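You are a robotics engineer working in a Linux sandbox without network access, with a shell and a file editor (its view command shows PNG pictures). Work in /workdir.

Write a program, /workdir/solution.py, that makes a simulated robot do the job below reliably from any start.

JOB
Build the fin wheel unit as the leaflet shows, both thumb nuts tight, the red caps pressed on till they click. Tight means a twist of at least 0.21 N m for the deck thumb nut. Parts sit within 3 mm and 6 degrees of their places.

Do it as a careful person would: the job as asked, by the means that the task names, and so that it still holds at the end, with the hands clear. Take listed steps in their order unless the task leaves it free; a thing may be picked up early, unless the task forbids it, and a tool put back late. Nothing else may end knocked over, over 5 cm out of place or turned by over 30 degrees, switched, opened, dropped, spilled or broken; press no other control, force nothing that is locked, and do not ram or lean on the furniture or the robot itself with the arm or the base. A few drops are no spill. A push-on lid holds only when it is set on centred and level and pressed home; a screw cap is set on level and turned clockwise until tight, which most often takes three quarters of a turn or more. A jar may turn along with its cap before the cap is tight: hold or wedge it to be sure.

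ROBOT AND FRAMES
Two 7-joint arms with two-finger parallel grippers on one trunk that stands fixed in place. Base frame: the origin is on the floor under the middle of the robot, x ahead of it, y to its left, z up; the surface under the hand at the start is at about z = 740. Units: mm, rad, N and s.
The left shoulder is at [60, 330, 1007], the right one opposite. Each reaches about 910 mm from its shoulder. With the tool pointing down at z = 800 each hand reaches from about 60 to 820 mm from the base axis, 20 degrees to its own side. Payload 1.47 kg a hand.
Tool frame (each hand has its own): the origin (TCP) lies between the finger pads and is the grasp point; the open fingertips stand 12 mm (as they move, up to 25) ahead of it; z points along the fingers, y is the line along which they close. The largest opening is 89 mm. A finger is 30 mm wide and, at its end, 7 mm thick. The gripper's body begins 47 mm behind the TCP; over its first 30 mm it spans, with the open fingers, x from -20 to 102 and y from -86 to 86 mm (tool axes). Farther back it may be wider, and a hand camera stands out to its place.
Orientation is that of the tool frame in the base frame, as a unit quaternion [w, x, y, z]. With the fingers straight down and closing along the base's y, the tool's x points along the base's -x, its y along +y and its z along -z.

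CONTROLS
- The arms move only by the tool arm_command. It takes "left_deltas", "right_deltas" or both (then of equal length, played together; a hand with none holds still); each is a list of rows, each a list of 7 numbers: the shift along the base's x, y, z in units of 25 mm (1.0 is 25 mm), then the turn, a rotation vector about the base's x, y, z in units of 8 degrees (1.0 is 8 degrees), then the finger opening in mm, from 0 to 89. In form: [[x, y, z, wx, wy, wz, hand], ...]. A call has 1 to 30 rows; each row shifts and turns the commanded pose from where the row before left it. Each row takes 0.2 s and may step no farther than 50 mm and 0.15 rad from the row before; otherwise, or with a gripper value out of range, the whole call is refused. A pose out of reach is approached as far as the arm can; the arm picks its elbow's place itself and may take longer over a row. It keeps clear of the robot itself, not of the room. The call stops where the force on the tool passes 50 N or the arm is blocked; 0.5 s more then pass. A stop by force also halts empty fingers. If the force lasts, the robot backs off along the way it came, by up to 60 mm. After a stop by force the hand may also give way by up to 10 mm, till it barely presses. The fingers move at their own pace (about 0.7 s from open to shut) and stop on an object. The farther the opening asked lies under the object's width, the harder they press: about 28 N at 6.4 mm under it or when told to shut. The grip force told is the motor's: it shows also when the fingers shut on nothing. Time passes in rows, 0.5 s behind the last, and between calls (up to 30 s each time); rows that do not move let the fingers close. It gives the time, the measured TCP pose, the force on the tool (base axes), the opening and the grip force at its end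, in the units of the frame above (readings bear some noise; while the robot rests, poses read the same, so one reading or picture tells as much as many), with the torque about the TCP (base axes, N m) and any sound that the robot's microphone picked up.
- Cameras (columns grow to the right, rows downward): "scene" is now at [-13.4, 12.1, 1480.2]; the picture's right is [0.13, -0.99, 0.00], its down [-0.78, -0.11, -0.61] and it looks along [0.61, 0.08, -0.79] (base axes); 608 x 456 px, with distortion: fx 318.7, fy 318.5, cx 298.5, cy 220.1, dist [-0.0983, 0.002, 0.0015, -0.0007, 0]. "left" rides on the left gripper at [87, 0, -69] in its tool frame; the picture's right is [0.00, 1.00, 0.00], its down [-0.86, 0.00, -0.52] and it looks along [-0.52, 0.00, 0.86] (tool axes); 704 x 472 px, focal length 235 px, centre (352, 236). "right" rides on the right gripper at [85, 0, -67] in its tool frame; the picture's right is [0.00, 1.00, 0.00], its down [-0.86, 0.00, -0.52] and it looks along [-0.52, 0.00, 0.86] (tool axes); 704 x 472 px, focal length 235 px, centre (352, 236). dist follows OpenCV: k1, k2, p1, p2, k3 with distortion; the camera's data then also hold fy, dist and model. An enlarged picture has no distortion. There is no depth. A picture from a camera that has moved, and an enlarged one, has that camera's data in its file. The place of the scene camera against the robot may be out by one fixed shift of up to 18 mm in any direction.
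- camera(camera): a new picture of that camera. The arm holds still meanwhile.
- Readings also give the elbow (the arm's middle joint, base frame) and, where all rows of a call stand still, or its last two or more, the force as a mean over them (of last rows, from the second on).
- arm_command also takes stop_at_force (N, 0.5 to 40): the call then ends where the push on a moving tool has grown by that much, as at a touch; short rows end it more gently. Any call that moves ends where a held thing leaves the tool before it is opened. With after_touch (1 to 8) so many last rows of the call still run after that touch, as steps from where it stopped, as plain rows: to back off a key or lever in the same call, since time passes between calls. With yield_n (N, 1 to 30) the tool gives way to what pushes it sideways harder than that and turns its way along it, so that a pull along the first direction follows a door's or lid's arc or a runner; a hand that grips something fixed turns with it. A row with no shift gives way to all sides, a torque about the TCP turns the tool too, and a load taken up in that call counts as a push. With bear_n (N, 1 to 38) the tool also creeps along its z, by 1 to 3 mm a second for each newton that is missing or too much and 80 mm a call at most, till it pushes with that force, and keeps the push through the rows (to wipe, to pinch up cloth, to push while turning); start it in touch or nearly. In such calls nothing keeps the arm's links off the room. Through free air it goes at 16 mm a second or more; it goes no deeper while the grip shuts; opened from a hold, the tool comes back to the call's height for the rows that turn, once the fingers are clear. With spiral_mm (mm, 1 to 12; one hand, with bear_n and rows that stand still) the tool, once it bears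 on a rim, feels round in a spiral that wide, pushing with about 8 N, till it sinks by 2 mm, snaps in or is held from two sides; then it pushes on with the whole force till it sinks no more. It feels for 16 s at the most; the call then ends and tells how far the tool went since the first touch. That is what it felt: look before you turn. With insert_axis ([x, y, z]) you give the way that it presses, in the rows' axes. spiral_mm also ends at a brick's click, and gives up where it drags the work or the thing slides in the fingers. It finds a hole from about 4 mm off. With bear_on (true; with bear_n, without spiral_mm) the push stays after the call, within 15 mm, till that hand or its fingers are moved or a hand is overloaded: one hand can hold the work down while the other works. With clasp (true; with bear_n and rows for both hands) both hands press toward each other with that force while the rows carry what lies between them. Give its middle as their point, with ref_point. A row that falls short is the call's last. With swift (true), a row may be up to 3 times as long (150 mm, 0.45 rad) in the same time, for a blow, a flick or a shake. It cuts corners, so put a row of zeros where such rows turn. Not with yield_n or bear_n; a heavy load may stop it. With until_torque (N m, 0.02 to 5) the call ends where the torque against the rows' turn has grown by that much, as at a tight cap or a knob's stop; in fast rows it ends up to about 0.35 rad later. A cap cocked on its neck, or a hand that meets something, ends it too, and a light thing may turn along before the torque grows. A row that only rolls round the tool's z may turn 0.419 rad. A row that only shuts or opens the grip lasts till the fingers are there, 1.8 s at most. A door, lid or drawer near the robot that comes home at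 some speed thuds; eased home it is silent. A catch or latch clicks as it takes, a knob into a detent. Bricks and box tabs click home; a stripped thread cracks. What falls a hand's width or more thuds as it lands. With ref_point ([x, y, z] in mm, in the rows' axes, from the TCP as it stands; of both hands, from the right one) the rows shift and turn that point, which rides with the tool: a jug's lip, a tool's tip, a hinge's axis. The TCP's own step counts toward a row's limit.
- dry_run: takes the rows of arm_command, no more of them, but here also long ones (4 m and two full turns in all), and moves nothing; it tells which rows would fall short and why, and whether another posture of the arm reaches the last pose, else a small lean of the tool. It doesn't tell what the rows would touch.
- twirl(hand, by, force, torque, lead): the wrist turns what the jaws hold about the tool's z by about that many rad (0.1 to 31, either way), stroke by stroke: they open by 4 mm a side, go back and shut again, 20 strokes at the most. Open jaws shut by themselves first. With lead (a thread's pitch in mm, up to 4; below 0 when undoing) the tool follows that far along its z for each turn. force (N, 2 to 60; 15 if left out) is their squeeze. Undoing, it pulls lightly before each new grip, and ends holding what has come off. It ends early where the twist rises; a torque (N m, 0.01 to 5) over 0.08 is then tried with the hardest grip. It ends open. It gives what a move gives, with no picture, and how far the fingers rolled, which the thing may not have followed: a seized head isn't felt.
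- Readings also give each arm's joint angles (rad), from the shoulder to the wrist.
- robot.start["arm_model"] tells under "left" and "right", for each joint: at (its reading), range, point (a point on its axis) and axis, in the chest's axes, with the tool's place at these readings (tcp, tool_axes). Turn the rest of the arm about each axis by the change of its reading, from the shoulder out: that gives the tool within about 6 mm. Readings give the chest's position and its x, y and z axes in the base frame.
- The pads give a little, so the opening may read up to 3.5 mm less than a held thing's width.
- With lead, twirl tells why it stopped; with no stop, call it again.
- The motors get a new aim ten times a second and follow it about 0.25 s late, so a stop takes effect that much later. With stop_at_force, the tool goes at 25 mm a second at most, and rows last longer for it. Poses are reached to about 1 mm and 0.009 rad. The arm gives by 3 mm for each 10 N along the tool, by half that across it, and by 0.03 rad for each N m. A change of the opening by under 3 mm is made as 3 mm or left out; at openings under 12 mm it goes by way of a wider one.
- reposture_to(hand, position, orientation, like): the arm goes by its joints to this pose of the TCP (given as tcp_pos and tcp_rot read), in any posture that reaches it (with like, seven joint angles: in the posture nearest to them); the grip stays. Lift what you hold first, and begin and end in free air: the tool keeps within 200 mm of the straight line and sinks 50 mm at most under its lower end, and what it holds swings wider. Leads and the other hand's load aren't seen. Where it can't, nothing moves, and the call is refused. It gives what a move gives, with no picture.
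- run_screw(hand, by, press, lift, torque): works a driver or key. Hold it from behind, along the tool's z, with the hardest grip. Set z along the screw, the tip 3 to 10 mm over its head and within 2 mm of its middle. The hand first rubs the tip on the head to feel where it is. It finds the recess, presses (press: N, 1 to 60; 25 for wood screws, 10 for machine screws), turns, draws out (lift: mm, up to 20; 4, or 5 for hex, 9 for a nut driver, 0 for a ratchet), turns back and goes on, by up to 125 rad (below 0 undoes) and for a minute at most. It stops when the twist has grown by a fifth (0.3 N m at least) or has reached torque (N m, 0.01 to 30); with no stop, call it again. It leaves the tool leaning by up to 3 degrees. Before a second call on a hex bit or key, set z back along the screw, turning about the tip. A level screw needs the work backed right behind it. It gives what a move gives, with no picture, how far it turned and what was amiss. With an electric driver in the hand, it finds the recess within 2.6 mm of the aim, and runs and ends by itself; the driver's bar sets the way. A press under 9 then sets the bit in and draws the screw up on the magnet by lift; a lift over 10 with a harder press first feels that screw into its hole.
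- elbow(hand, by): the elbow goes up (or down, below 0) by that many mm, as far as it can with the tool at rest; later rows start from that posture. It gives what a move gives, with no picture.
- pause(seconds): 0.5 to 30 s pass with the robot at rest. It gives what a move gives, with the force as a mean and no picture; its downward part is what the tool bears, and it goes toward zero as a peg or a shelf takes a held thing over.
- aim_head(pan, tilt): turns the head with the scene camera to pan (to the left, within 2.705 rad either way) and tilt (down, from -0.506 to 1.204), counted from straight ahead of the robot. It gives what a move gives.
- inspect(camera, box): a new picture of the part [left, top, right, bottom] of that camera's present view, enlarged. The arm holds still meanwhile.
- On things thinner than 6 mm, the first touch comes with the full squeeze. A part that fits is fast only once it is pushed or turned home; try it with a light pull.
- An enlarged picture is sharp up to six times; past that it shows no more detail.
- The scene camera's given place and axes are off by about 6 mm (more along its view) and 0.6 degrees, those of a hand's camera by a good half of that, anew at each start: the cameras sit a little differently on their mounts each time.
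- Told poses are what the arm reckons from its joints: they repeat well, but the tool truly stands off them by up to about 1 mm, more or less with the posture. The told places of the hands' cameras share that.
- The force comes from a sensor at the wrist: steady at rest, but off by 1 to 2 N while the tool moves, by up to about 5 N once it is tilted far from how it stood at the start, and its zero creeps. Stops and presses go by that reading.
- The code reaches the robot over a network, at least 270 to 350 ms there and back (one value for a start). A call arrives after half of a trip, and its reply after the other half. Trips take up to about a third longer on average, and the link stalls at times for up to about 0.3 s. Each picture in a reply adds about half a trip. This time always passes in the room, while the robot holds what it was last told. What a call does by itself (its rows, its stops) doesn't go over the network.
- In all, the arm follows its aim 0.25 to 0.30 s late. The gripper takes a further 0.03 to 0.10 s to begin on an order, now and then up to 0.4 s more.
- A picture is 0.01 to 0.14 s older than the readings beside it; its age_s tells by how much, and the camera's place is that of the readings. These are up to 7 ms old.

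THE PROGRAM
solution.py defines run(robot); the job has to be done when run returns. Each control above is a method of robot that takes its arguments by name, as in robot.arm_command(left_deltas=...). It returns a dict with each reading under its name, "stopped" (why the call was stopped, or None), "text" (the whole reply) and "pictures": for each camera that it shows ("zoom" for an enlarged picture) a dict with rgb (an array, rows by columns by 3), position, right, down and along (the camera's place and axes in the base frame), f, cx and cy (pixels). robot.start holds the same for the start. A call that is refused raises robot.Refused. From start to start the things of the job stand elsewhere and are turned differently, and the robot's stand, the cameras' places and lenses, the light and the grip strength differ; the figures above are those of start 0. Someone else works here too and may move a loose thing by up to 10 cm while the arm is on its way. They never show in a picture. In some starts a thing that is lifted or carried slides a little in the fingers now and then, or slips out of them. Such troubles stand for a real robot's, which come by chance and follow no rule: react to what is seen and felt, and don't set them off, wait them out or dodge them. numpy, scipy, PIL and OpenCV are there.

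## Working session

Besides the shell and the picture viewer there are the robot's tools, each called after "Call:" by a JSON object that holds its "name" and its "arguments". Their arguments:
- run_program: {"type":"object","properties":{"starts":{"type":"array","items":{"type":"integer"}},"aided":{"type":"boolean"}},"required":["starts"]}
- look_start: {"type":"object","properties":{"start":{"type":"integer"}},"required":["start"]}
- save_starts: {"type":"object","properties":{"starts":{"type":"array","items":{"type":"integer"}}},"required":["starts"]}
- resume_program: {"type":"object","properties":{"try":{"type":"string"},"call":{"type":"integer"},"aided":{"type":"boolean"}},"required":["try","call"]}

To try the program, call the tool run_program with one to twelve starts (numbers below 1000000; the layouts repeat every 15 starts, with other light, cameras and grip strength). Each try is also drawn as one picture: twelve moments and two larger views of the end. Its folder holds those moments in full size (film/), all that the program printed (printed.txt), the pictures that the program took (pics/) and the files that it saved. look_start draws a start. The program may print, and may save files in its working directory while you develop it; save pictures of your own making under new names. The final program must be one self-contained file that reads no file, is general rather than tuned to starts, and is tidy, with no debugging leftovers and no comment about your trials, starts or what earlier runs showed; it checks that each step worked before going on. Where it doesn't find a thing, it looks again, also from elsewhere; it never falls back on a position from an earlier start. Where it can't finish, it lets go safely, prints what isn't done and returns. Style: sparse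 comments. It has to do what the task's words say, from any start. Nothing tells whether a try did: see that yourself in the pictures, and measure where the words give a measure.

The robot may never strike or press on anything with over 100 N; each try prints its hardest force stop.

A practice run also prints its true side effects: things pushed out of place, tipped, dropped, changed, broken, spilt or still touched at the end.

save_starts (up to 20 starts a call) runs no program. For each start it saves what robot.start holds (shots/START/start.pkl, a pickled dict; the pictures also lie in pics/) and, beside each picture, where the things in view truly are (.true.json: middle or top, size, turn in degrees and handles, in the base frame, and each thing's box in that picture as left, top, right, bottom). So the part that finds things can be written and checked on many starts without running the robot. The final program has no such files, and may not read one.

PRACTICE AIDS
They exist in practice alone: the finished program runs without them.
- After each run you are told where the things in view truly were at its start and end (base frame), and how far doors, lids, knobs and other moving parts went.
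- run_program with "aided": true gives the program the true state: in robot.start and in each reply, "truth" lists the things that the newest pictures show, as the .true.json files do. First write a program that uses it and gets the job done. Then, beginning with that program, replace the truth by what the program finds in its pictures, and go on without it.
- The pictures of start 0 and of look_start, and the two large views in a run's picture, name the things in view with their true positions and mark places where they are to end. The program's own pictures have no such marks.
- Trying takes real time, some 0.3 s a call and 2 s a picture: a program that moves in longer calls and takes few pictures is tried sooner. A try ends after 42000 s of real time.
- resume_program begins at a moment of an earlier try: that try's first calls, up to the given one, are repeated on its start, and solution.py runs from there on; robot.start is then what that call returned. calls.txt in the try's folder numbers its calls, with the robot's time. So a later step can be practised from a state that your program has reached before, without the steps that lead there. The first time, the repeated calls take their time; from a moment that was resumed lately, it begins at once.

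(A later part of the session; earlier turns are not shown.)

```bash
cd /workdir && cat src/a_head.py src/b_shapes.py src/c_arm.py
```

```text
"""Builds the fin wheel unit: idler, drive gears, deck plate, thumb nuts, wheels and caps.

Lengths are in mm. A pose is a position and a 3 x 3 matrix whose columns are its axes.
A part's origin is the middle of its underside.
"""
from dataclasses import dataclass, field
from functools import cached_property
from itertools import product

import cv2
import numpy as np
from scipy.spatial.transform import Rotation

UP = np.array([0.0, 0.0, 1.0])
TABLE_Z = 740.0


class Trouble(Exception):
    """A step went wrong, or things are not as they were seen."""


# ---------------------------------------------------------------- geometry

def turn(vector):
    return Rotation.from_rotvec(vector).as_matrix()


def turn_of(matrix):
    return Rotation.from_matrix(matrix).as_rotvec()


def spin(degrees):
    return turn(UP * np.radians(degrees))


def wrap(angle, period=360.0):
    return (angle + period / 2) % period - period / 2


def heading(vector):
    return np.degrees(np.arctan2(vector[1], vector[0]))


def unit(v):
    return v / np.maximum(np.linalg.norm(v, axis=-1, keepdims=True), 1e-9)


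def apart(a, b):
    return float(np.hypot(a[0] - b[0], a[1] - b[1]))


def at_height(point, z):
    return np.array([point[0], point[1], z], float)


def lean_of(axes):
    return np.degrees(np.arccos(np.clip(axes[2, 2], -1, 1)))


def tool_axes(yaw, tilt=0.0):
    """Fingers down, the camera toward the heading yaw, the fingertips swung that way by tilt."""
    return spin(yaw) @ turn([0, -np.radians(tilt), 0]) @ np.diag([1.0, -1.0, -1.0])


# ---------------------------------------------------------------- the kit

ANY, DARKER, LIGHTER, ORANGE, REDDER = (0, 0, 0), (-0.6, -0.6, -0.6), (1, 0, 0), (1, 0, -0.5), (1, -1, 0)


def circle(radius, z, centre=(0, 0), inside=ANY, n=48):
    """Edge samples as rows of point, direction, the inside's contrast and whether it shows the spin."""
    a = np.arange(n) * 2 * np.pi / n
    c, s, o = np.cos(a), np.sin(a), np.ones(n)
    return np.column_stack([centre[0] + radius * c, centre[1] + radius * s, z * o, -s, c, 0 * o,
                            np.tile(inside, (n, 1)), 0 * o])


def polygon(corners, z, per_side, inside=ANY):
    rows = []
    for a, b in zip(corners, np.roll(corners, -1, axis=0)):
        for k in np.linspace(0.12, 0.88, per_side):
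            rows.append([*(a + k * (b - a)), z, *unit(b - a), 0, *inside, 1])
    return np.array(rows)


def hexagon(flats, z):
    a = np.radians(30 + 60 * np.arange(6))
    return polygon(flats / np.sqrt(3) * np.column_stack([np.cos(a), np.sin(a)]), z, 9)


def rectangle(length, width, z, per_side):
    return polygon(np.array([[1, 1], [-1, 1], [-1, -1], [1, -1]]) * [length / 2, width / 2], z, per_side)


@dataclass(eq=False)
class Shape:
    name: str
    edges: np.ndarray
    solids: list                  # upright cylinders: x, y, radius, bottom, top
    period: float = 0.0           # degrees after which its spin repeats
    grip: float = 0.0             # width between the pads
    tips: float = 0.0             # height of the fingertips above its underside
    looks: list = field(default_factory=list)   # rings of one colour: colour, height, inner and outer radius
    slab: tuple = ()              # length, width and thickness of a flat body
    vague: float = 0.25           # how far its edges may show from where they are listed

    @property
    def height(self):
        return max(s[4] for s in self.solids)

    @property
    def radius(self):
        return max(np.hypot(*body[:, :2].T).max() for body in self.bodies)

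    @property
    def footprint(self):
        """Points that cover the table under it."""
        if self.slab:
            return np.array(list(product(np.linspace(-0.5, 0.5, 15), np.linspace(-0.5, 0.5, 7), [0]))) * self.slab
        return np.vstack([np.zeros(3), circle(self.radius, 0, n=16)[:, :3]])

    @property
    def colour(self):
        return self.looks[0][0] if self.looks else "light"

    @cached_property
    def bodies(self):
        """Corner points of the convex bodies that make it up."""
        bodies = [np.vstack([circle(radius, z, (x, y), n=24)[:, :3] for z in (bottom, top)])
                  for x, y, radius, bottom, top in self.solids]
        if self.slab:
            bodies.append(np.array(list(product((-0.5, 0.5), (-0.5, 0.5), (0, 1)))) * self.slab)
        return bodies


# The unit's frame: x away from the robot, y to its left, z = 0 on the table.
SHAFTS = [(25, 45), (25, -45), (-25, 45), (-25, -45)]
IDLER_PIN = (25, 0)
POSTS = [(0, 110), (0, -110)]
BASE_SIZE, PLATE_SIZE, HANDLE_SIZE = (140, 270, 16), (250, 110, 4), (27, 17.5, 22)
COLLAR_Z, POST_Z, NUT_Z, WHEEL_Z, CAP_Z = 20.0, 45.3, 49.5, 51.7, 66.0
IDLER_PIN_Z, STUD_Z, SHAFT_Z = 40.5, 59.0, 74.0

BASE = Shape("base", np.vstack(
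    [circle(9.8, COLLAR_Z - 1, c, ORANGE, 32) for c in SHAFTS + [IDLER_PIN]]
    + [circle(2.6, SHAFT_Z, c, LIGHTER, 16) for c in SHAFTS]
    + [circle(3.05, STUD_Z, c, LIGHTER, 16) for c in POSTS]),
    [(*c, 5, 16, 66) for c in SHAFTS] + [(*c, 4, 66, SHAFT_Z - 1.4) for c in SHAFTS]
    + [(*IDLER_PIN, 5, 16, IDLER_PIN_Z)] + [(*c, 9, 16, POST_Z) for c in POSTS]
    + [(*c, 4, POST_Z, STUD_Z - 1) for c in POSTS], slab=BASE_SIZE)
IDLER = Shape("idler gear", np.vstack([circle(5.1, 22, inside=DARKER), circle(11, 22), circle(16.9, 10)]),
              [(0, 0, 16.9, 0, 10), (0, 0, 22.5, 0, 7), (0, 0, 11, 10, 21), (0, 0, 10, 21, 22)], 0, 22, 12,
              [("light", 8, 9, 17), ("light", 22, 6, 10), ("light", 14, 5, 11), ("clear", 8, 26, 31)])
GEAR = Shape("drive gear", np.vstack([circle(5.25, 46, inside=DARKER), hexagon(15.1, 46), circle(21.9, 10, n=72)]),
             [(0, 0, 21.9, 0, 10), (0, 0, 27.5, 0, 7), (0, 0, 11, 10, 32), (0, 0, 9, 32, 45), (0, 0, 7.5, 45, 46)],
             60, 22, 14, [("dark", 8, 0, 16), ("dark", 8, 16, 24), ("dark", 43, 0, 7), ("clear", 8, 32, 37)])
GEAR_TOP = Shape("gear's top", np.vstack([hexagon(15.1, 46), circle(2.6, SHAFT_Z - COLLAR_Z, inside=LIGHTER, n=32)]),
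                 GEAR.solids, 60)
NUT = Shape("thumb nut", np.vstack([circle(4.7, 30, inside=DARKER), circle(13, 30)]),
            [(0, 0, 8, 0, 18), (0, 0, 14, 18, 29), (0, 0, 13, 29, 30)], 0, 28, 14,
            [("dark", 28, 0, 12), ("dark", 20, 0, 12), ("dark", 6, 0, 6), ("clear", 24, 20, 25)])
WHEEL_EDGES = np.vstack([circle(23.7, 14, n=72), hexagon(20, 14)])
WHEEL_SOLIDS = [(0, 0, 24.5, 0, 13), (0, 0, 23.5, 13, 14)]
GREY_WHEEL = Shape("pulling wheel", WHEEL_EDGES, WHEEL_SOLIDS, 60, 49, 2.5,
                   [("light", 14, 13, 18), ("light", 14, 18, 23), ("unlit", 14, 0, 8), ("clear", 10, 29, 34)])
GOLD_WHEEL = Shape("sealing wheel", WHEEL_EDGES, WHEEL_SOLIDS, 60, 49, 2.5,
                   [("gold", 14, 13, 18), ("gold", 14, 18, 23), ("clear", 10, 29, 34)])
CAP = Shape("wheel cap", np.vstack([circle(13, 12.7, inside=REDDER), circle(13, 2, inside=REDDER)]),
            [(0, 0, 13, 2, 12.7), (0, 0, 10, 12.7, 14)], 0, 26, 2.5,
            [("red", 13, 0, 11), ("red", 3, 0, 11), ("clear", 7, 19, 24)])
PLATE = Shape("deck plate", np.vstack(
    [circle(12.45, 4, (y, x), DARKER) for x, y in SHAFTS] + [circle(4.5, 4, (y, x), DARKER, 24) for x, y in POSTS]
    + [rectangle(250.4, 110.3, 4, 20), rectangle(*HANDLE_SIZE, 6)]),
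    [(x, y, 4.7, 4, 22) for x in (-9.3, -3, 3, 9.3) for y in (-4.5, 4.5)], 180, 17.5, 6.5, slab=PLATE_SIZE,
    vague=0.7)
WHEELS = (GREY_WHEEL, GOLD_WHEEL)
SMALL_PARTS = [GEAR, IDLER, GREY_WHEEL, GOLD_WHEEL, NUT, CAP]


@dataclass(eq=False)
class Part:
    shape: Shape
    pos: np.ndarray
    axes: np.ndarray = field(default_factory=lambda: np.eye(3))
    fit: float = 0.0
    exact: bool = False           # seen from close by

    @property
    def yaw(self):
        return heading(self.axes[:, 0])

    @property
    def middle(self):
        return self.point(UP * self.shape.height / 2)

    @property
    def bottom(self):
        return np.vstack(self.outlines())[:, 2].min()

    def point(self, local):
        return self.pos + np.asarray(local, float) @ self.axes.T

    def carried_by(self, frame):
        """This part, given in the frame, in base coordinates."""
        return Part(self.shape, frame.point(self.pos), frame.axes @ self.axes, self.fit)

    def seen_from(self, frame):
        return Part(self.shape, (self.pos - frame.pos) @ frame.axes, frame.axes.T @ self.axes, self.fit)

    def outlines(self):
        return [self.point(body) for body in self.shape.bodies]

    def moved(self, shift, rotation=np.eye(3)):
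        """This part shifted, and turned about its middle."""
        axes = rotation @ self.axes
        return Part(self.shape, self.middle + shift - axes[:, 2] * self.shape.height / 2, axes)

    def gap(self, points):
        """How far points are from the part and the room under it."""
        x, y, z = np.moveaxis((points - self.pos) @ self.axes, -1, 0)
        gaps = [(np.hypot(x - a, y - b) - radius, z - top) for a, b, radius, _, top in self.shape.solids]
        if self.shape.slab:
            length, width, thickness = self.shape.slab
            gaps.append((np.maximum(abs(x) - length / 2, abs(y) - width / 2), z - thickness))
        return np.min([np.maximum(beside, above) for beside, above in gaps], axis=0)


# ---------------------------------------------------------------- arms

OPEN = 89.0
TIGHT, NUT_TORQUE, STROKE_GAIN = 0.21, 0.31, 0.025     # N m: asked for, aimed at, added by a slow stroke
ARM_LENGTH, WRIST_BACK, WRIST_SIDE = 648.0, 247.0, 76.0
FINGER_SECTIONS = (0, 7.5, 0, 14), (0, 12, 14, 28), (0, 16, 28, 42), (2, 30, 42, 58), (0, 44, 58, 85)
PALM, LENS_BRACKET, FLANGE = np.array([((-22, -46, -80), (22, 46, -47)), ((22, -28, -110), (120, 28, -54)),
                                       ((-58, -50, -130), (58, 50, -77))])


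def tip_ahead(opening):
    return float(np.interp(opening, [0, 10, 28, 40, 49, 55, 70, 89],
                           [24.5, 25.2, 25.2, 24.2, 23.0, 22.0, 18.8, 12.3]))


def finger_boxes(opening):
    """Boxes (low and high corner, tool frame) that hold the fingers and their links."""
    tip, half = tip_ahead(opening), opening / 2
    boxes = []
    for inner, outer, front, back in FINGER_SECTIONS:
        for side in (1, -1):
            ys = sorted((side * (half + inner), side * (half + outer)))
            boxes.append((np.array([-15, ys[0], tip - back]), np.array([15, ys[1], tip - front])))
    return boxes


class Arm:
    def __init__(self, robot, side):
        self.robot, self.side = robot, side
        self.sign = 1 if side == "left" else -1
        start = robot.start
        self.shoulder = np.array(start["chest position"]) + start["arm_model"][side]["point"][0]
        self.opening = OPEN
        self.mount = np.zeros(6)
        self.base = None                 # as this arm reckons it
        self.held = self.source = None   # the held part in the tool frame, and as it stood on the table
        self.reach = ARM_LENGTH
        self.parked = self.clicked = False
        self.read(start)
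        self.aim, self.aim_axes = self.pos, self.axes
        self.lens = (start["pictures"][side]["position"] - self.pos) @ self.axes
        self.lens_axes = self.axes.T @ np.column_stack([start["pictures"][side][k] for k in ("right", "down", "along")])

    def read(self, reply):
        w, x, y, z = reply[self.side + "_tcp_rot"]
        self.axes = Rotation.from_quat([x, y, z, w]).as_matrix()
        self.pos = np.array(reply[self.side + "_tcp_pos"], float)
        self.force = np.array(reply[self.side + "_ft_force"], float)
        self.torque = np.array(reply[self.side + "_ft_torque"], float)
        self.width = reply[self.side + "_gripper_width"]
        self.joints = reply[self.side + "_joint angles"]
        self.clicked |= any(sound in reply["text"] for sound in ("snap", "click"))
        return reply

    def point(self, local):
        return self.pos + self.axes @ local

    def camera(self):
        return self.point(self.lens + self.lens_axes @ self.mount[:3]), self.axes @ self.lens_axes

    def viewpoint(self, target, roll=0.0, more_tilt=0.0):
        """A pose in reach and clear of the table from which the camera sees the target."""
        for tilt in range(5, 60, 3):
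            axes = tool_axes(self.bearing(target), tilt + more_tilt) @ spin(roll)
            pos = target - axes @ (self.lens + 200 * turn([0, np.radians(-20), 0]) @ UP)
            pos[2] = max(pos[2], TABLE_Z + 130)
            if self.spare_reach(pos, axes) > 15:
                break
        return pos, axes

    def bearing(self, pos):
        return heading(pos - self.shoulder)

    def spare_reach(self, pos, axes):
        """How far the arm could still stretch at this pose."""
        back = pos - WRIST_BACK * axes[:, 2] - self.shoulder
        along = back @ axes[:, 2]
        across = np.linalg.norm(back - along * axes[:, 2])
        return self.reach - np.hypot(along, across - WRIST_SIDE)

    def send(self, steps, **options):
        """Plays (shift, rotation vector) steps and keeps track of the commanded pose. Tells if a touch ended them."""
        for first in range(0, len(steps), 30):
            chunk = steps[first:first + 30]
            rows = [[*map(float, np.divide(shift, 25)), *map(float, np.degrees(rot) / 8), float(self.opening)]
                    for shift, rot in chunk]
            reply = self.read(self.robot.arm_command(**{self.side + "_deltas": rows}, **options))
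            if 'heard' in reply['text'] and 'snap' not in reply['text']: dbg('  HEARD', dbg_text(reply), self.pos)  #dbg
            if 'out of reach' in reply['text']: dbg('  SHORT', dbg_text(reply), self.pos)  #dbg
            if reply['stopped'] and 'as much as was asked' not in reply['stopped']: dbg('  STOP', reply['stopped'], self.pos)  #dbg
            stopped, way = reply["stopped"], np.sum([shift for shift, _ in chunk], axis=0)
            if self.held and ("left the tool" in str(stopped) or self.width < self.held.shape.grip - 8):
                name, self.held = self.held.shape.name, None
                self.trust_reading(1.0)
                raise Trouble(f"the {name} slipped out")
            if stopped and "stop_at_force" not in options:
                self.trust_reading(1.0)
                raise Trouble(f"the {self.side} arm was stopped: {stopped}")
            if stopped:
                self.aim = self.aim + unit(way) * (unit(way) @ (self.pos - self.aim))
                self.trust_reading(0.0)
                return True
            self.aim = self.aim + way
            for _, rot in chunk:
                self.aim_axes = turn(rot) @ self.aim_axes
            self.trust_reading(0.0 if options else 0.25)
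        return False

    def trust_reading(self, share):
        """Draws the reckoned commanded pose toward the measured one; all the way where they disagree."""
        if np.linalg.norm(self.force) > 6 and share < 1:
            return
        if not self.is_at(self.aim, self.aim_axes, 5, 1.5):
            if share < 1: dbg('  OFF', self.pos - self.aim, np.degrees(turn_of(self.axes @ self.aim_axes.T)))  #dbg
            share = 1.0
        self.aim = self.aim + share * (self.pos - self.aim)
        self.aim_axes = turn(share * turn_of(self.axes @ self.aim_axes.T)) @ self.aim_axes

    def fingers(self, opening):
        self.opening = min(max(opening, 0.0), OPEN)
        self.send([(np.zeros(3), np.zeros(3))])

    def shift(self, by, step=25.0, **options):
        n = max(1, int(np.ceil(np.linalg.norm(by) / step)))
        return self.send([(np.divide(by, n), np.zeros(3))] * n, **options)

    def path(self, pos, axes, step):
        """Steps to a pose. The wrist unwinds past the arm's bearing and the way bends in where reach is short."""
        yaw0, yaw1 = heading(self.aim_axes[:, 1]) + 90, heading(axes[:, 1]) + 90
        wound = self.bearing(self.aim) + self.sign * np.clip(np.degrees(self.joints[6]), -90, 90)
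        yaw0 = wound + wrap(yaw0 - wound)
        yaw1 = self.bearing(pos) + wrap(yaw1 - self.bearing(pos))
        rest = spin(-yaw0) @ self.aim_axes
        swing = turn_of(spin(-yaw1) @ axes @ rest.T)
        angle = np.radians(abs(yaw1 - yaw0)) + np.linalg.norm(swing)
        n = max(1, int(np.ceil(max(np.linalg.norm(pos - self.aim) / step, angle / 0.14))))
        poses = [(self.aim, self.aim_axes)]
        for k in np.arange(1, n + 1) / n:
            p = self.aim + k * (pos - self.aim)
            a = spin(yaw0 + k * (yaw1 - yaw0)) @ turn(k * swing) @ rest
            short = min(self.spare_reach(p, a), 0.0) if k < 1 else 0.0
            poses.append((p + 1.2 * short * unit(at_height(p - self.shoulder, 0)), a))
        steps = []
        for (p0, a0), (p1, a1) in zip(poses, poses[1:]):
            parts = int(np.linalg.norm(p1 - p0) // 48) + 1
            steps += [((p1 - p0) / parts, turn_of(a1 @ a0.T) / parts)] * parts
        return steps

    def move(self, pos, axes=None, step=35.0, **options):
        return self.send(self.path(np.asarray(pos, float), self.aim_axes if axes is None else axes, step), **options)

    def is_at(self, pos, axes, mm, degrees):
        off = np.degrees(np.linalg.norm(turn_of(axes @ self.axes.T)))
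        return np.linalg.norm(pos - self.pos) < mm and off < degrees

    def twirl(self, **options):
        stopped = self.read(self.robot.twirl(hand=self.side, **options))["stopped"]
        dbg('  twirl', self.pos, stopped, dbg_nuts(self))  #dbg
        self.opening = self.width
        self.trust_reading(1.0)
        return stopped or ""

    def wring(self):
        """One slow clockwise stroke with the hardest grip on an upright thing. Gives the twists read on the way."""
        self.move(self.aim, tool_axes(self.bearing(self.aim) + 45))
        opening, zero, twists = self.opening, self.torque[2], []
        self.fingers(0)
        while len(twists) < 9 and min(twists[-2:], default=0) < NUT_TORQUE:
            self.send([(np.zeros(3), -np.radians(1) * UP)] * 10)
            twists.append(self.torque[2] - zero)
        self.fingers(opening)
        dbg('  twist', np.array(twists), zero, self.force, dbg_nuts(self))  #dbg
        return twists

    def twisted(self):
        """The shoulder is on its way round to the end of its first joint."""
        return abs(self.joints[0]) > (2.0 if self.joints[1] > 0 else 1.1)

    def untwist(self):
        """Takes the posture with the upper arm upright, which is also out of the head's view."""
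        x, y, z, w = Rotation.from_matrix(self.aim_axes).as_quat()
        like = [-self.sign * np.radians(self.bearing(self.aim)), 0, 0, 2.1, 0, 1.1, 0]
        try:
            self.read(self.robot.reposture_to(hand=self.side, position=list(map(float, self.aim)),
                                              orientation=list(map(float, (w, x, y, z))), like=list(map(float, like))))
            self.trust_reading(1.0)
        except self.robot.Refused as refusal:
            print("The arm keeps its posture:", refusal)
        dbg('UNTWIST', self.side, self.joints)  #dbg
```

```bash
cd /workdir && cat src/b_vision.py
```

```text
# ---------------------------------------------------------------- seeing

def sample(image, uv, outside=cv2.BORDER_CONSTANT):
    uv = np.clip(uv, -9, 9999).astype(np.float32)
    return cv2.remap(image, uv[..., 0], uv[..., 1], cv2.INTER_LINEAR, borderMode=outside)


class View:
    """A picture without distortion, its camera corrected by mount, and the hand that may stand in it."""

    def __init__(self, picture, mount, hand=None):
        self.told = picture["position"], np.column_stack([picture[k] for k in ("right", "down", "along")])
        self.f, self.centre = picture["f"], np.array([picture["cx"], picture["cy"]])
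        self.image = cv2.GaussianBlur(picture["rgb"].astype(np.float32), (0, 0), 0.8)
        self.size = np.array(self.image.shape[1::-1])
        self.hand = hand
        self.correct(mount)

    def correct(self, mount):
        pos, axes = self.told
        self.pos, self.axes = pos + axes @ mount[:3], axes @ turn(mount[3:])

    def project(self, points):
        local = (points - self.pos) @ self.axes
        return self.f * local[..., :2] / np.maximum(local[..., 2:], 1.0) + self.centre

    def scale(self, point):
        """Pixels per mm at a point."""
        return self.f / max((point - self.pos) @ self.axes[:, 2], 1.0)

    def shows(self, points):
        uv = self.project(points)
        seen = np.all((uv > 2) & (uv < self.size - 3), axis=-1)
        if self.hand:
            pos, axes, opening = self.hand
            start, eye = (points - pos) @ axes, (self.pos - pos) @ axes
            way = eye - start + 1e-9
            for low, high in finger_boxes(opening) + [PALM * (1.2, 1.2, 1)]:
                a, b = (low - 0.8 - start) / way, (high + 0.8 - start) / way
                enter, leave = np.minimum(a, b).max(-1), np.maximum(a, b).min(-1)
                seen &= (enter > leave) | (leave < 0) | (enter > 1)
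        return seen

    def grain(self, point):
        """The direction of the edges, as a doubled angle weighted by their clearness, blurred to suit a point."""
        sigma = max(1.0, 0.45 * self.scale(point))
        tone = cv2.GaussianBlur(np.sqrt(self.image + 8), (0, 0), sigma)
        gy, gx = np.gradient(tone, axis=(0, 1))
        power = (gx * gx + gy * gy).sum(2)
        doubled = np.dstack([(gx * gx - gy * gy).sum(2), (2 * gx * gy).sum(2)])
        floor = max(12 * np.median(power), (0.12 / sigma) ** 2)
        return cv2.GaussianBlur(doubled / (power + floor)[..., None], (0, 0), sigma).astype(np.float32)

    def colours(self):
        """Masks of the kit's colours, told from the mat's green in the same picture."""
        r, g, b = cv2.split(self.image + 3)
        warm, cool = np.log(r / g), np.log(b / g)
        greenish = (warm < -0.15) & (cool < 0.15) & (warm + cool < -0.55) & (g > 20)
        if greenish.mean() < 0.02:
            mat_warm, mat_cool, mat_light = -0.8, -0.2, np.median(g)
        else:
            mat_warm, mat_cool, mat_light = (np.median(c[greenish]) for c in (warm, cool, g))
        warm, cool, light = warm - mat_warm, cool - mat_cool, g / mat_light
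        cold = warm < max(-0.55 * mat_warm, 0.42)
        red = (warm > 0.9 - 0.9 * mat_warm) & (r > 0.45 * mat_light) & (cool > -0.7)
        gold = (warm > 0.7) & (cool < -0.55) & (r > 0.45 * mat_light)
        blue = cold & (cool > 0.38) & (b > 0.45 * mat_light)
        green = cold & ~blue & (light > 0.4)
        rest = ~(red | gold | blue | green)
        bright = rest & (light > 0.95)
        return dict(red=red, gold=gold, blue=blue, green=green, clear=green | blue,
                    light=bright, dark=rest & ~bright, unlit=~bright)


def unhidden(view, part, others=()):
    """Which of the part's edge samples the camera can see."""
    points = part.point(part.shape.edges[:, :3])
    seen = view.shows(points)
    for body in (part, *others):
        start = (points - body.pos) @ body.axes
        way = (view.pos - points) @ body.axes + 1e-9
        for x, y, radius, bottom, top in body.shape.solids:
            a, b = (bottom + 0.2 - start[:, 2]) / way[:, 2], (top - 0.2 - start[:, 2]) / way[:, 2]
            enter, leave = np.maximum(np.minimum(a, b), 0), np.maximum(a, b)
            off = start[:, :2] - (x, y)
            nearest = np.clip(-(off * way[:, :2]).sum(1) / (way[:, :2] ** 2).sum(1), enter, leave)
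            miss = np.linalg.norm(off + nearest[:, None] * way[:, :2], axis=1)
            seen &= (leave < enter) | (miss > radius - 0.15)
    return seen


def projected(view, edges, pos, axes):
    """Where edge samples lie in the picture and their inward normals there, for one pose or many."""
    points = pos[..., None, :] + edges[:, :3] @ np.swapaxes(axes, -1, -2)
    uv = view.project(points)
    along = unit(view.project(points + 0.2 * edges[:, 3:6] @ np.swapaxes(axes, -1, -2)) - uv)
    return uv, np.stack([along[..., 1], -along[..., 0]], -1)


def best_pose(view, grain, edges, positions, axes):
    """Of many poses, the one whose edges agree best with the picture."""
    positions, axes = np.broadcast_arrays(np.asarray(positions)[..., None], np.asarray(axes))
    positions, axes = positions[..., 0].reshape(-1, 3), axes.reshape(-1, 3, 3)
    scores = []
    for k in range(0, len(axes), 2000):
        uv, n = projected(view, edges, positions[k:k + 2000], axes[k:k + 2000])
        g = sample(grain, uv)
        scores.append((g[..., 0] * (n[..., 0] ** 2 - n[..., 1] ** 2) + g[..., 1] * 2 * n[..., 0] * n[..., 1]).mean(1))
    best = np.argmax(np.concatenate(scores))
    return positions[best], axes[best]


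def match_edges(view, part, reach, others=()):
    """For the visible edge samples: the picture's edge within reach mm across them, and how clear it is."""
    edges = part.shape.edges[unhidden(view, part, others)]
    if len(edges) < 12:
        return edges[:0, :3], np.zeros((0, 2)), np.zeros((0, 2)), np.zeros(0)
    uv, normal = projected(view, edges, part.pos, part.axes)
    pixels = max(reach * view.scale(part.pos), 2.0)
    offsets = np.arange(-np.ceil(pixels) - 1, np.ceil(pixels) + 1.1, 0.5)
    line = uv[:, None] + offsets[:, None] * normal[:, None]
    side = normal[:, None, ::-1] * (1, -1)
    profile = sum(sample(view.image, line + k * side, cv2.BORDER_REPLICATE) for k in (-1, 0, 1)) / 3
    slope = (profile[:, 2:] - profile[:, :-2]) / np.sqrt(profile.mean((1, 2), keepdims=True) + 8)
    offsets, inside = offsets[1:-1], edges[:, None, 6:9]
    strength = np.where(inside.any(2), (slope * inside).sum(2), np.linalg.norm(slope, axis=2))
    k = 1 + np.argmax((strength * np.exp(-(offsets / pixels) ** 2))[:, 1:-1], axis=1)
    rows = np.arange(len(k))
    for _ in range(2):
        k = np.clip(k + np.argmax([strength[rows, k + d] for d in (-1, 0, 1)], axis=0) - 1, 1, len(offsets) - 2)
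    before, peak, after = (strength[rows, k + d] for d in (-1, 0, 1))
    fine = np.clip(0.25 * (after - before) / np.maximum(2 * peak - before - after, 1e-6), -0.5, 0.5)
    weight = np.clip(peak / 0.6 - 0.3, 0, 1) * (peak >= np.maximum(before, after))
    return edges[:, :3], uv + (offsets[k] + fine)[:, None] * normal, normal, weight


def misfit(view, part, matches):
    """The matched edges' distances from the part's, in mm."""
    points, targets, normal, _ = matches
    return ((view.project(part.point(points)) - targets) * normal).sum(1) / view.scale(part.pos)


def settle(errors, weights, x, slacks):
    """Robust least squares. x is in units of its prior spread; slacks are the errors expected, round by round."""
    for slack in slacks:
        e = errors(x)
        slopes = np.column_stack([(errors(x + 1e-3 * d) - e) / 1e-3 for d in np.eye(len(x))])
        w = weights / (slack ** 2 + e ** 2)
        x = x - np.linalg.solve(slopes.T * w @ slopes + np.eye(len(x)), slopes.T * w @ e + x)
    return x


def refine(view, part, freedom, frame=np.eye(3), others=(), reaches=(1.5, 0.8, 0.5)):
    """Fits the part's pose to the picture's edges.

    freedom: how far it may shift along (mm) and turn about (degrees) the frame's axes. Sets fit, the share
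    of its visible edges that were found.
    """
    freedom = np.asarray(freedom, float)
    free = freedom > 0

    def moved(x):
        change = np.zeros(6)
        change[free] = x * freedom[free]
        return part.moved(frame @ change[:3], turn(frame @ np.radians(change[3:])))

    x = np.zeros(free.sum())
    for reach in reaches:
        matches = match_edges(view, moved(x), reach, others)
        if not len(matches[0]):
            return Part(part.shape, part.pos, part.axes)
        x = settle(lambda x: misfit(view, moved(x), matches), matches[3] / 3, x, np.array([0.6, 0.3, 0.25]) * reach)
    found = moved(x)
    close = abs(misfit(view, found, matches)) < max(part.shape.vague, 0.7 / view.scale(found.pos))
    found.fit = float((close * matches[3]).sum() / max(len(close), 40))
    return found


def spread(limit, step):
    n = int(round(limit / step))
    return np.arange(-n, n + 1) * step


def rough_pose(view, guess, edges, places):
    """The best of these places for an upright part, and the best spin there."""
    shape, grain = guess.shape, view.grain(guess.pos)
    plain = edges[edges[:, 9] == 0]
    pos, axes = best_pose(view, grain, plain if len(plain) else edges, places, guess.axes)
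    if shape.period == 60:
        spins = np.array([spin(a) @ axes for a in spread(30, 1.5)])
        pos, axes = best_pose(view, grain, shape.edges[shape.edges[:, 9] == 1], pos, spins)
    return pos, axes


def locate(view, guess, within, others=(), freedom=(3, 3, 0, 0, 0, 5)):
    """The exact place and spin of an upright part that stands within so many mm of the guess."""
    shape, pos, axes = guess.shape, guess.pos, guess.axes
    edges = shape.edges[unhidden(view, guess, others)]
    if len(edges) < 30:
        return Part(shape, pos, axes)
    places = pos + np.array(list(product(spread(within, 0.7), spread(within, 0.7), [0])))
    if shape is PLATE:
        spins = np.array([spin(a) @ axes for a in spread(3, 0.75)])[:, None]
        pos, axes = best_pose(view, view.grain(pos), edges[::4], places, spins)
    else:
        pos, axes = rough_pose(view, guess, edges, places)
    return refine(view, Part(shape, pos, axes), np.multiply(freedom, [1] * 5 + [shape.period > 0]), others=others)


def locate_held(view, guess, frame):
    """The pose of a held part, which may have slid between the pads. They close along the frame's y."""
    shape, places = guess.shape, [guess.pos]
    edges = shape.edges[unhidden(view, guess)]
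    if len(edges) > 20:
        across = np.cross(frame[:, 1], unit(guess.pos - view.pos))
        shifts = spread(6, 0.5)[:, None, None] * across + spread(2, 0.5)[:, None] * frame[:, 1]
        places.append(best_pose(view, view.grain(guess.pos), edges, guess.pos + shifts, guess.axes)[0])
    fits = [refine(view, Part(shape, pos, guess.axes), (1 + k, 1, 0.8 + k, 0, 0.3, 3 * (shape.period > 0)), frame,
                   reaches=(2, 1, 0.5)) for k, pos in enumerate(places)]
    return fits[-1] if fits[-1].fit > fits[0].fit + 0.12 else fits[0]


def locate_on_pin(view, seat, others, highest):
    """The pose of a part that may sit on its pin, up to so many mm above its seat."""
    shape = seat.shape
    edges = shape.edges[unhidden(view, seat, others)]
    if len(edges) < 20:
        return Part(shape, seat.pos, seat.axes)
    pos, axes = rough_pose(view, seat, edges, seat.pos + UP * np.arange(-2, highest, 0.7)[:, None])
    return refine(view, Part(shape, pos, axes), (0.3, 0.3, 5, 0, 0, 3 * (shape.period > 0)), others=others,
                  reaches=(2, 1, 0.5))


def disc(radius, inner=0.0):
    n = int(np.ceil(radius))
    r = np.hypot(*np.mgrid[-n:n + 1, -n:n + 1])
    return ((r <= radius) & (r >= inner)).astype(np.uint8)


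class Map:
    """What some views show of a patch of the table, seen from above. The screens are known parts that hide some."""
    CELL = 2.0

    def __init__(self, views, low, high, screens=()):
        self.views, self.low = views, np.array(low, float)
        self.screens = [body for part in screens for body in part.outlines()]
        xs, ys = (np.arange(a, b, self.CELL) for a, b in zip(low, high))
        self.xy = np.stack(np.meshgrid(xs, ys, indexing="ij"), -1)
        self.masks = [view.colours() for view in views]
        self.levels = {}

    def level(self, height):
        """For each view, the pixels of the cells at that height and which cells are taken from it."""
        if height not in self.levels:
            points = np.dstack([self.xy, np.full(self.xy.shape[:2], TABLE_Z + height)])
            taken, self.levels[height] = np.zeros(points.shape[:2], bool), []
            for view in self.views:
                seen = view.shows(points) & ~taken & ~self.shadow(view.pos, TABLE_Z + height)
                taken |= seen
                self.levels[height].append((view.project(points), seen))
        return self.levels[height]

    def shadow(self, eye, z):
        hidden = np.zeros(self.xy.shape[:2], np.uint8)
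        for body in self.screens:
            if body[:, 2].max() > z:
                cast = eye + (body - eye) * ((z - eye[2]) / (np.maximum(body[:, 2:], z) - eye[2]))
                cv2.fillConvexPoly(hidden, cv2.convexHull(np.column_stack(self.cell(cast)[::-1]).astype(np.int32)), 1)
        return self.grown(hidden, 2)

    def seen(self, height):
        return sum(seen.astype(np.float32) for _, seen in self.level(height))

    def colour(self, name, height):
        return sum(sample(masks[name].astype(np.float32), uv) * seen
                   for masks, (uv, seen) in zip(self.masks, self.level(height)))

    def cell(self, points):
        index = np.round((np.asarray(points)[..., :2] - self.low) / self.CELL).astype(int)
        return tuple(np.moveaxis(np.clip(index, 0, np.array(self.xy.shape[:2]) - 1), -1, 0))

    def regions(self, mask):
        count, labels = cv2.connectedComponents(mask.astype(np.uint8))
        return [labels == k for k in range(1, count)]

    def rectangle(self, region):
        """Middle, length, width and heading of the rectangle round a region."""
        corners = cv2.boxPoints(cv2.minAreaRect(self.xy[region].astype(np.float32)))
        short, long = sorted((corners[1] - corners[0], corners[2] - corners[1]), key=np.linalg.norm)
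        return corners.mean(0), np.linalg.norm(long), np.linalg.norm(short), heading(long)

    def bulky(self, mask, size):
        return cv2.morphologyEx(mask.astype(np.uint8), cv2.MORPH_OPEN, disc(size / 2 / self.CELL)) > 0

    def base(self):
        """The blue base, placed by its five orange collars."""
        blue = cv2.morphologyEx((self.colour("blue", 16) > 0.5).astype(np.uint8), cv2.MORPH_CLOSE, disc(8))
        regions = [r for r in self.regions(self.bulky(blue, 50)) if r.sum() * self.CELL ** 2 > 12000]
        if not regions:
            return None
        region = max(regions, key=np.sum)
        orange = self.colour("gold", COLLAR_Z) + self.colour("red", COLLAR_Z) + 0.4 * self.colour("dark", COLLAR_Z)
        near = cv2.filter2D(orange, -1, disc(5) / disc(5).sum())
        centres, best = self.xy[region], None
        for yaw in spread(30, 2):
            collars = np.array(SHAFTS + [IDLER_PIN]) @ spin(yaw)[:2, :2].T
            score = np.sqrt(np.maximum(near[self.cell(centres[:, None] + collars)], 0)).mean(1)
            if best is None or score.max() > best.fit:
                best = Part(BASE, at_height(centres[score.argmax()], TABLE_Z), spin(yaw), score.max())
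        return best if best.fit > 0.3 else None

    def near(self, part, margin):
        """The cells within a margin of the part's footprint."""
        return part.gap(np.dstack([self.xy, np.full(self.xy.shape[:2], TABLE_Z)])) < margin

    def grown(self, mask, margin):
        return cv2.dilate(mask.astype(np.uint8), disc(margin / self.CELL)) > 0

    def surroundings(self, base):
        """The cells beyond the free mat: floor, leaflet and bin."""
        other = (self.colour("green", 0) < 0.5) & ~self.near(base, 30) & ~self.shadow(self.views[0].pos, TABLE_Z)
        regions = self.regions(self.bulky(cv2.morphologyEx(other.astype(np.uint8), cv2.MORPH_CLOSE, disc(1)), 80))
        outer = [r for r in regions if r[0].any() or r[-1].any() or r[:, 0].any() or r[:, -1].any()]
        outer = np.any(outer + [other & False], axis=0)
        return outer | (self.grown(outer, 12) & other)

    def plate(self, allowed):
        light = cv2.morphologyEx(((self.colour("light", 4) > 0.5) & allowed).astype(np.uint8), cv2.MORPH_CLOSE, disc(2))
        for contour in cv2.findContours(light, cv2.RETR_EXTERNAL, cv2.CHAIN_APPROX_SIMPLE)[0]:
            cv2.drawContours(light, [contour], -1, 1, -1)
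        for region in self.regions(self.bulky(light, 60)):
            middle, length, width, yaw = self.rectangle(region)
            if abs(length - PLATE_SIZE[0]) < 30 and abs(width - PLATE_SIZE[1]) < 22:
                return Part(PLATE, at_height(middle, TABLE_Z), spin(yaw), 1.0)
        return None

    def small_parts(self, allowed, shapes):
        """The upright parts of these shapes whose middles lie in the allowed cells."""
        found = []
        for shape in shapes:
            shares, evidence = [], 1
            for colour, height, inner, outer in shape.looks:
                ring = disc(outer / self.CELL, inner / self.CELL).astype(np.float32)
                hits, total = (cv2.filter2D(m, -1, ring / ring.sum())
                               for m in (self.colour(colour, height), self.seen(height)))
                shares.append((hits + 0.04) / (total + 0.06))
                evidence = np.minimum(evidence, hits + (colour == "clear"))
            body, around = np.array(shares[:-1]), shares[-1]
            score = 0.75 * body.mean(0) + 0.25 * around
            score *= allowed & (body.min(0) > 0.6) & (around > 0.4) & (evidence > 0.3)
            for _ in range(8):
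                peak = np.unravel_index(score.argmax(), score.shape)
                if score[peak] < 0.78:
                    break
                off = np.linalg.norm(self.xy - self.xy[peak], axis=-1)
                weight = np.maximum(score - score[peak] + 0.03, 0) * (off < 9)
                middle = (self.xy * weight[..., None]).sum((0, 1)) / weight.sum()
                found.append(Part(shape, at_height(middle, TABLE_Z), fit=float(score[peak])))
                score[off < 1.5 * shape.radius] = 0
        kept = []
        for part in sorted(found, key=lambda p: -p.fit - 0.1 * (p.shape is GEAR)):
            if all(apart(part.pos, k.pos) > 0.85 * (part.shape.radius + k.shape.radius) for k in kept):
                kept.append(part)
        return kept


class Trace:
    """How much each pixel of a view speaks for a stray part of this shape. Known things and beyond(points) are mute."""
    STEP = 2

    def __init__(self, view, shape, known, beyond):
        self.view, self.shape = view, shape
        masks = {name: mask[::self.STEP, ::self.STEP] for name, mask in view.colours().items()}
        self.vote = np.where(masks[shape.colour], 1.0, np.where(masks["clear"], -1.0, -0.3)).astype(np.float32)
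        uv = np.dstack(np.meshgrid(*(np.arange(0, n, self.STEP) for n in view.size)))
        rays = np.dstack([(uv - view.centre) / view.f, np.ones(uv.shape[:2])]) @ view.axes.T
        ground = view.pos + rays * (TABLE_Z - view.pos[2]) / np.minimum(rays[..., 2:], -0.05)
        self.scale = view.scale(ground[len(ground) // 2, ground.shape[1] // 2]) / self.STEP
        bodies = [body for part in known for body in part.outlines()[:len(part.shape.solids)]]
        bodies += [part.outlines()[-1] for part in known if part.shape is PLATE and shape.colour == "light"]
        mute = cv2.dilate(self.cover(bodies), disc(4 * self.scale)) > 0
        mute |= beyond(ground) & (shape.colour in ("light", "dark"))
        self.vote[(mute & ~masks["clear"]) | ~view.shows(ground)] = 0

    def cover(self, bodies):
        mask = np.zeros(self.vote.shape, np.uint8)
        for body in bodies:
            corners = np.clip(self.view.project(body) * 8 / self.STEP, -30000, 30000).astype(np.int32)
            cv2.fillConvexPoly(mask, cv2.convexHull(corners), 1, shift=3)
        return mask

    def coloured(self, part):
        """The part's outline, less a wheel's face where that mirrors the table."""
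        mask = self.cover(part.outlines())
        if self.shape in WHEELS:
            ray, axis = unit(part.middle - self.view.pos), part.axes[:, 2]
            if (ray - 2 * (ray @ axis) * axis)[2] < 0.05:
                mask[self.cover([part.point(circle(23.5, self.shape.height * (ray @ axis < 0), n=24)[:, :3])]) > 0] = 0
        return mask

    def support(self, points):
        """The mean vote round each of these points."""
        around = cv2.GaussianBlur(self.vote, (0, 0), 0.3 * self.shape.radius * self.scale)
        return sample(around, self.view.project(points) / self.STEP)

    def score(self, part):
        """The votes for the part, in square mm."""
        return cv2.sumElems(self.vote * self.coloured(part))[0] / self.scale ** 2

    def agreement(self, part):
        """The mean vote on the part, less the share of its colour just outside."""
        outline = self.cover(part.outlines())
        rim = cv2.dilate(outline, disc(5 * self.scale)) - cv2.dilate(outline, disc(1.5 * self.scale))
        return cv2.mean(self.vote, self.coloured(part))[0] - cv2.mean(np.maximum(self.vote, 0), rim)[0]


def hole_below(views, cap):
    """Above zero if the cap's dark hole is seen in its underside rather than in its top."""
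    evidence = 0.0
    for view, (height, sign) in product(views, ((0, 1), (CAP.height - 0.7, -1))):
        facing = -sign * unit(view.pos - cap.middle) @ cap.axes[:, 2]
        spots = [cap.point([circle(r, height)[:, :3] for r in radii]) for radii in ((1, 2, 3, 4), (7, 8, 9))]
        middle, ring = (sample(view.image[..., 0], view.project(points)) + 1 for points in spots)
        evidence += sign * max(facing - 0.1, 0) * np.clip(0.7 - np.percentile(middle, 5) / np.median(ring), -0.2, 0.4)
    return evidence


def locate_stray(traces, near, known):
    """The pose of a part that lies anyhow near a point, from its outline in several views."""
    shape, views = traces[0].shape, [trace.view for trace in traces]
    cells = at_height(near, TABLE_Z) + np.array(list(product(spread(60, 4), spread(60, 4), np.arange(6, 95, 4))))
    cells = cells[np.min([thing.gap(cells) for thing in known], axis=0) > 0]
    middle = cells[np.argmax(sum(trace.support(cells[None])[0] for trace in traces) - 0.002 * cells[:, 2])]

    def rated(part):
        part.pos[2] += max(TABLE_Z - part.bottom, 0)
        part.fit = sum(trace.score(part) for trace in traces)
        return part

    def polished(part, steps):
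        for mm in steps:
            for _ in range(8):
                before = part
                for way in np.vstack([np.eye(3), -np.eye(3)]):
                    tries = part.moved(mm * way), part.moved(0, turn(1.3 * mm / shape.radius * part.axes @ way))
                    part = max(part, *map(rated, tries), key=lambda p: p.fit)
                if part is before:
                    break
        return part

    if shape is PLATE:
        turns, steps = [spin(yaw) for yaw in range(0, 180, 20)], [12, 4]
    else:
        leans = [(0, 0), (180, 0), *product((45, 90, 135), range(0, 360, 45))]
        turns, steps = [spin(way) @ turn([0, np.radians(lean), 0]) for lean, way in leans], [4]
    start = Part(shape, middle - UP * shape.height / 2)
    rough = sorted((polished(rated(start.moved(0, rotation)), steps) for rotation in turns), key=lambda p: -p.fit)
    best = max((polished(part, [2, 1, 0.5]) for part in rough[:6]), key=lambda p: p.fit)
    if (shape is CAP and hole_below(views, best) < 0) or (shape in WHEELS and lean_of(best.axes) > 90):
        best = best.moved(0, turn(np.pi * best.axes[:, 0]))
    if shape is PLATE:
        best = max((refine(view, best, [3] * 6, reaches=(4, 2, 1, 0.6)) for view in views), key=lambda p: p.fit)
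    elif lean_of(best.axes) < 35:
        standing = [locate(view, Part(shape, at_height(best.middle, TABLE_Z)), 8, known) for view in views]
        if np.median([part.fit for part in standing]) > 0.5:
            return max(standing, key=lambda p: p.fit)
    best.fit = float(np.mean([trace.agreement(best) for trace in traces]))
    return best


def calibrate(views, base, mount, base_freedom):
    """The camera's mount and the base's pose that agree with all the views, and the share of edges that fit."""
    matched = []
    for view in views:
        view.correct(mount)
        guess = Map([view], base.pos[:2] - (140, 200), base.pos[:2] + (140, 200)).base()
        if guess:
            guess = refine(view, guess, (10, 10, 20, 0, 0, 5), reaches=(5, 4, 3))
            guess = refine(view, guess, (10, 10, 20, 1, 1, 5), reaches=(3, 2, 1, 0.6))
            if guess.fit > 0.45:
                matched.append((view, match_edges(view, guess, 0.6)))
    if not matched:
        return mount, base, 0
    freedom = np.array([8, 8, 12, 0.008, 0.008, 0.008, *base_freedom])

    def moved(x):
        change = x * freedom
        for view, _ in matched:
            view.correct(change[:6])
        return change[:6], Part(BASE, base.pos + change[6:9], spin(change[9]) @ base.axes)

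    def errors(x):
        part = moved(x)[1]
        return np.concatenate([misfit(view, part, m) for view, m in matched])

    weights = np.concatenate([m[3] for _, m in matched]) / 30
    x = settle(errors, weights, np.zeros(10), (20, 5, 2, 1, 0.6, 0.4, 0.4, 0.4))
    mount, base = moved(x)
    good = sum(np.median(abs(misfit(view, base, m))[m[3] > 0.5]) < max(0.4, 0.6 / view.scale(base.pos))
               for view, m in matched)
    return mount, base, good
```

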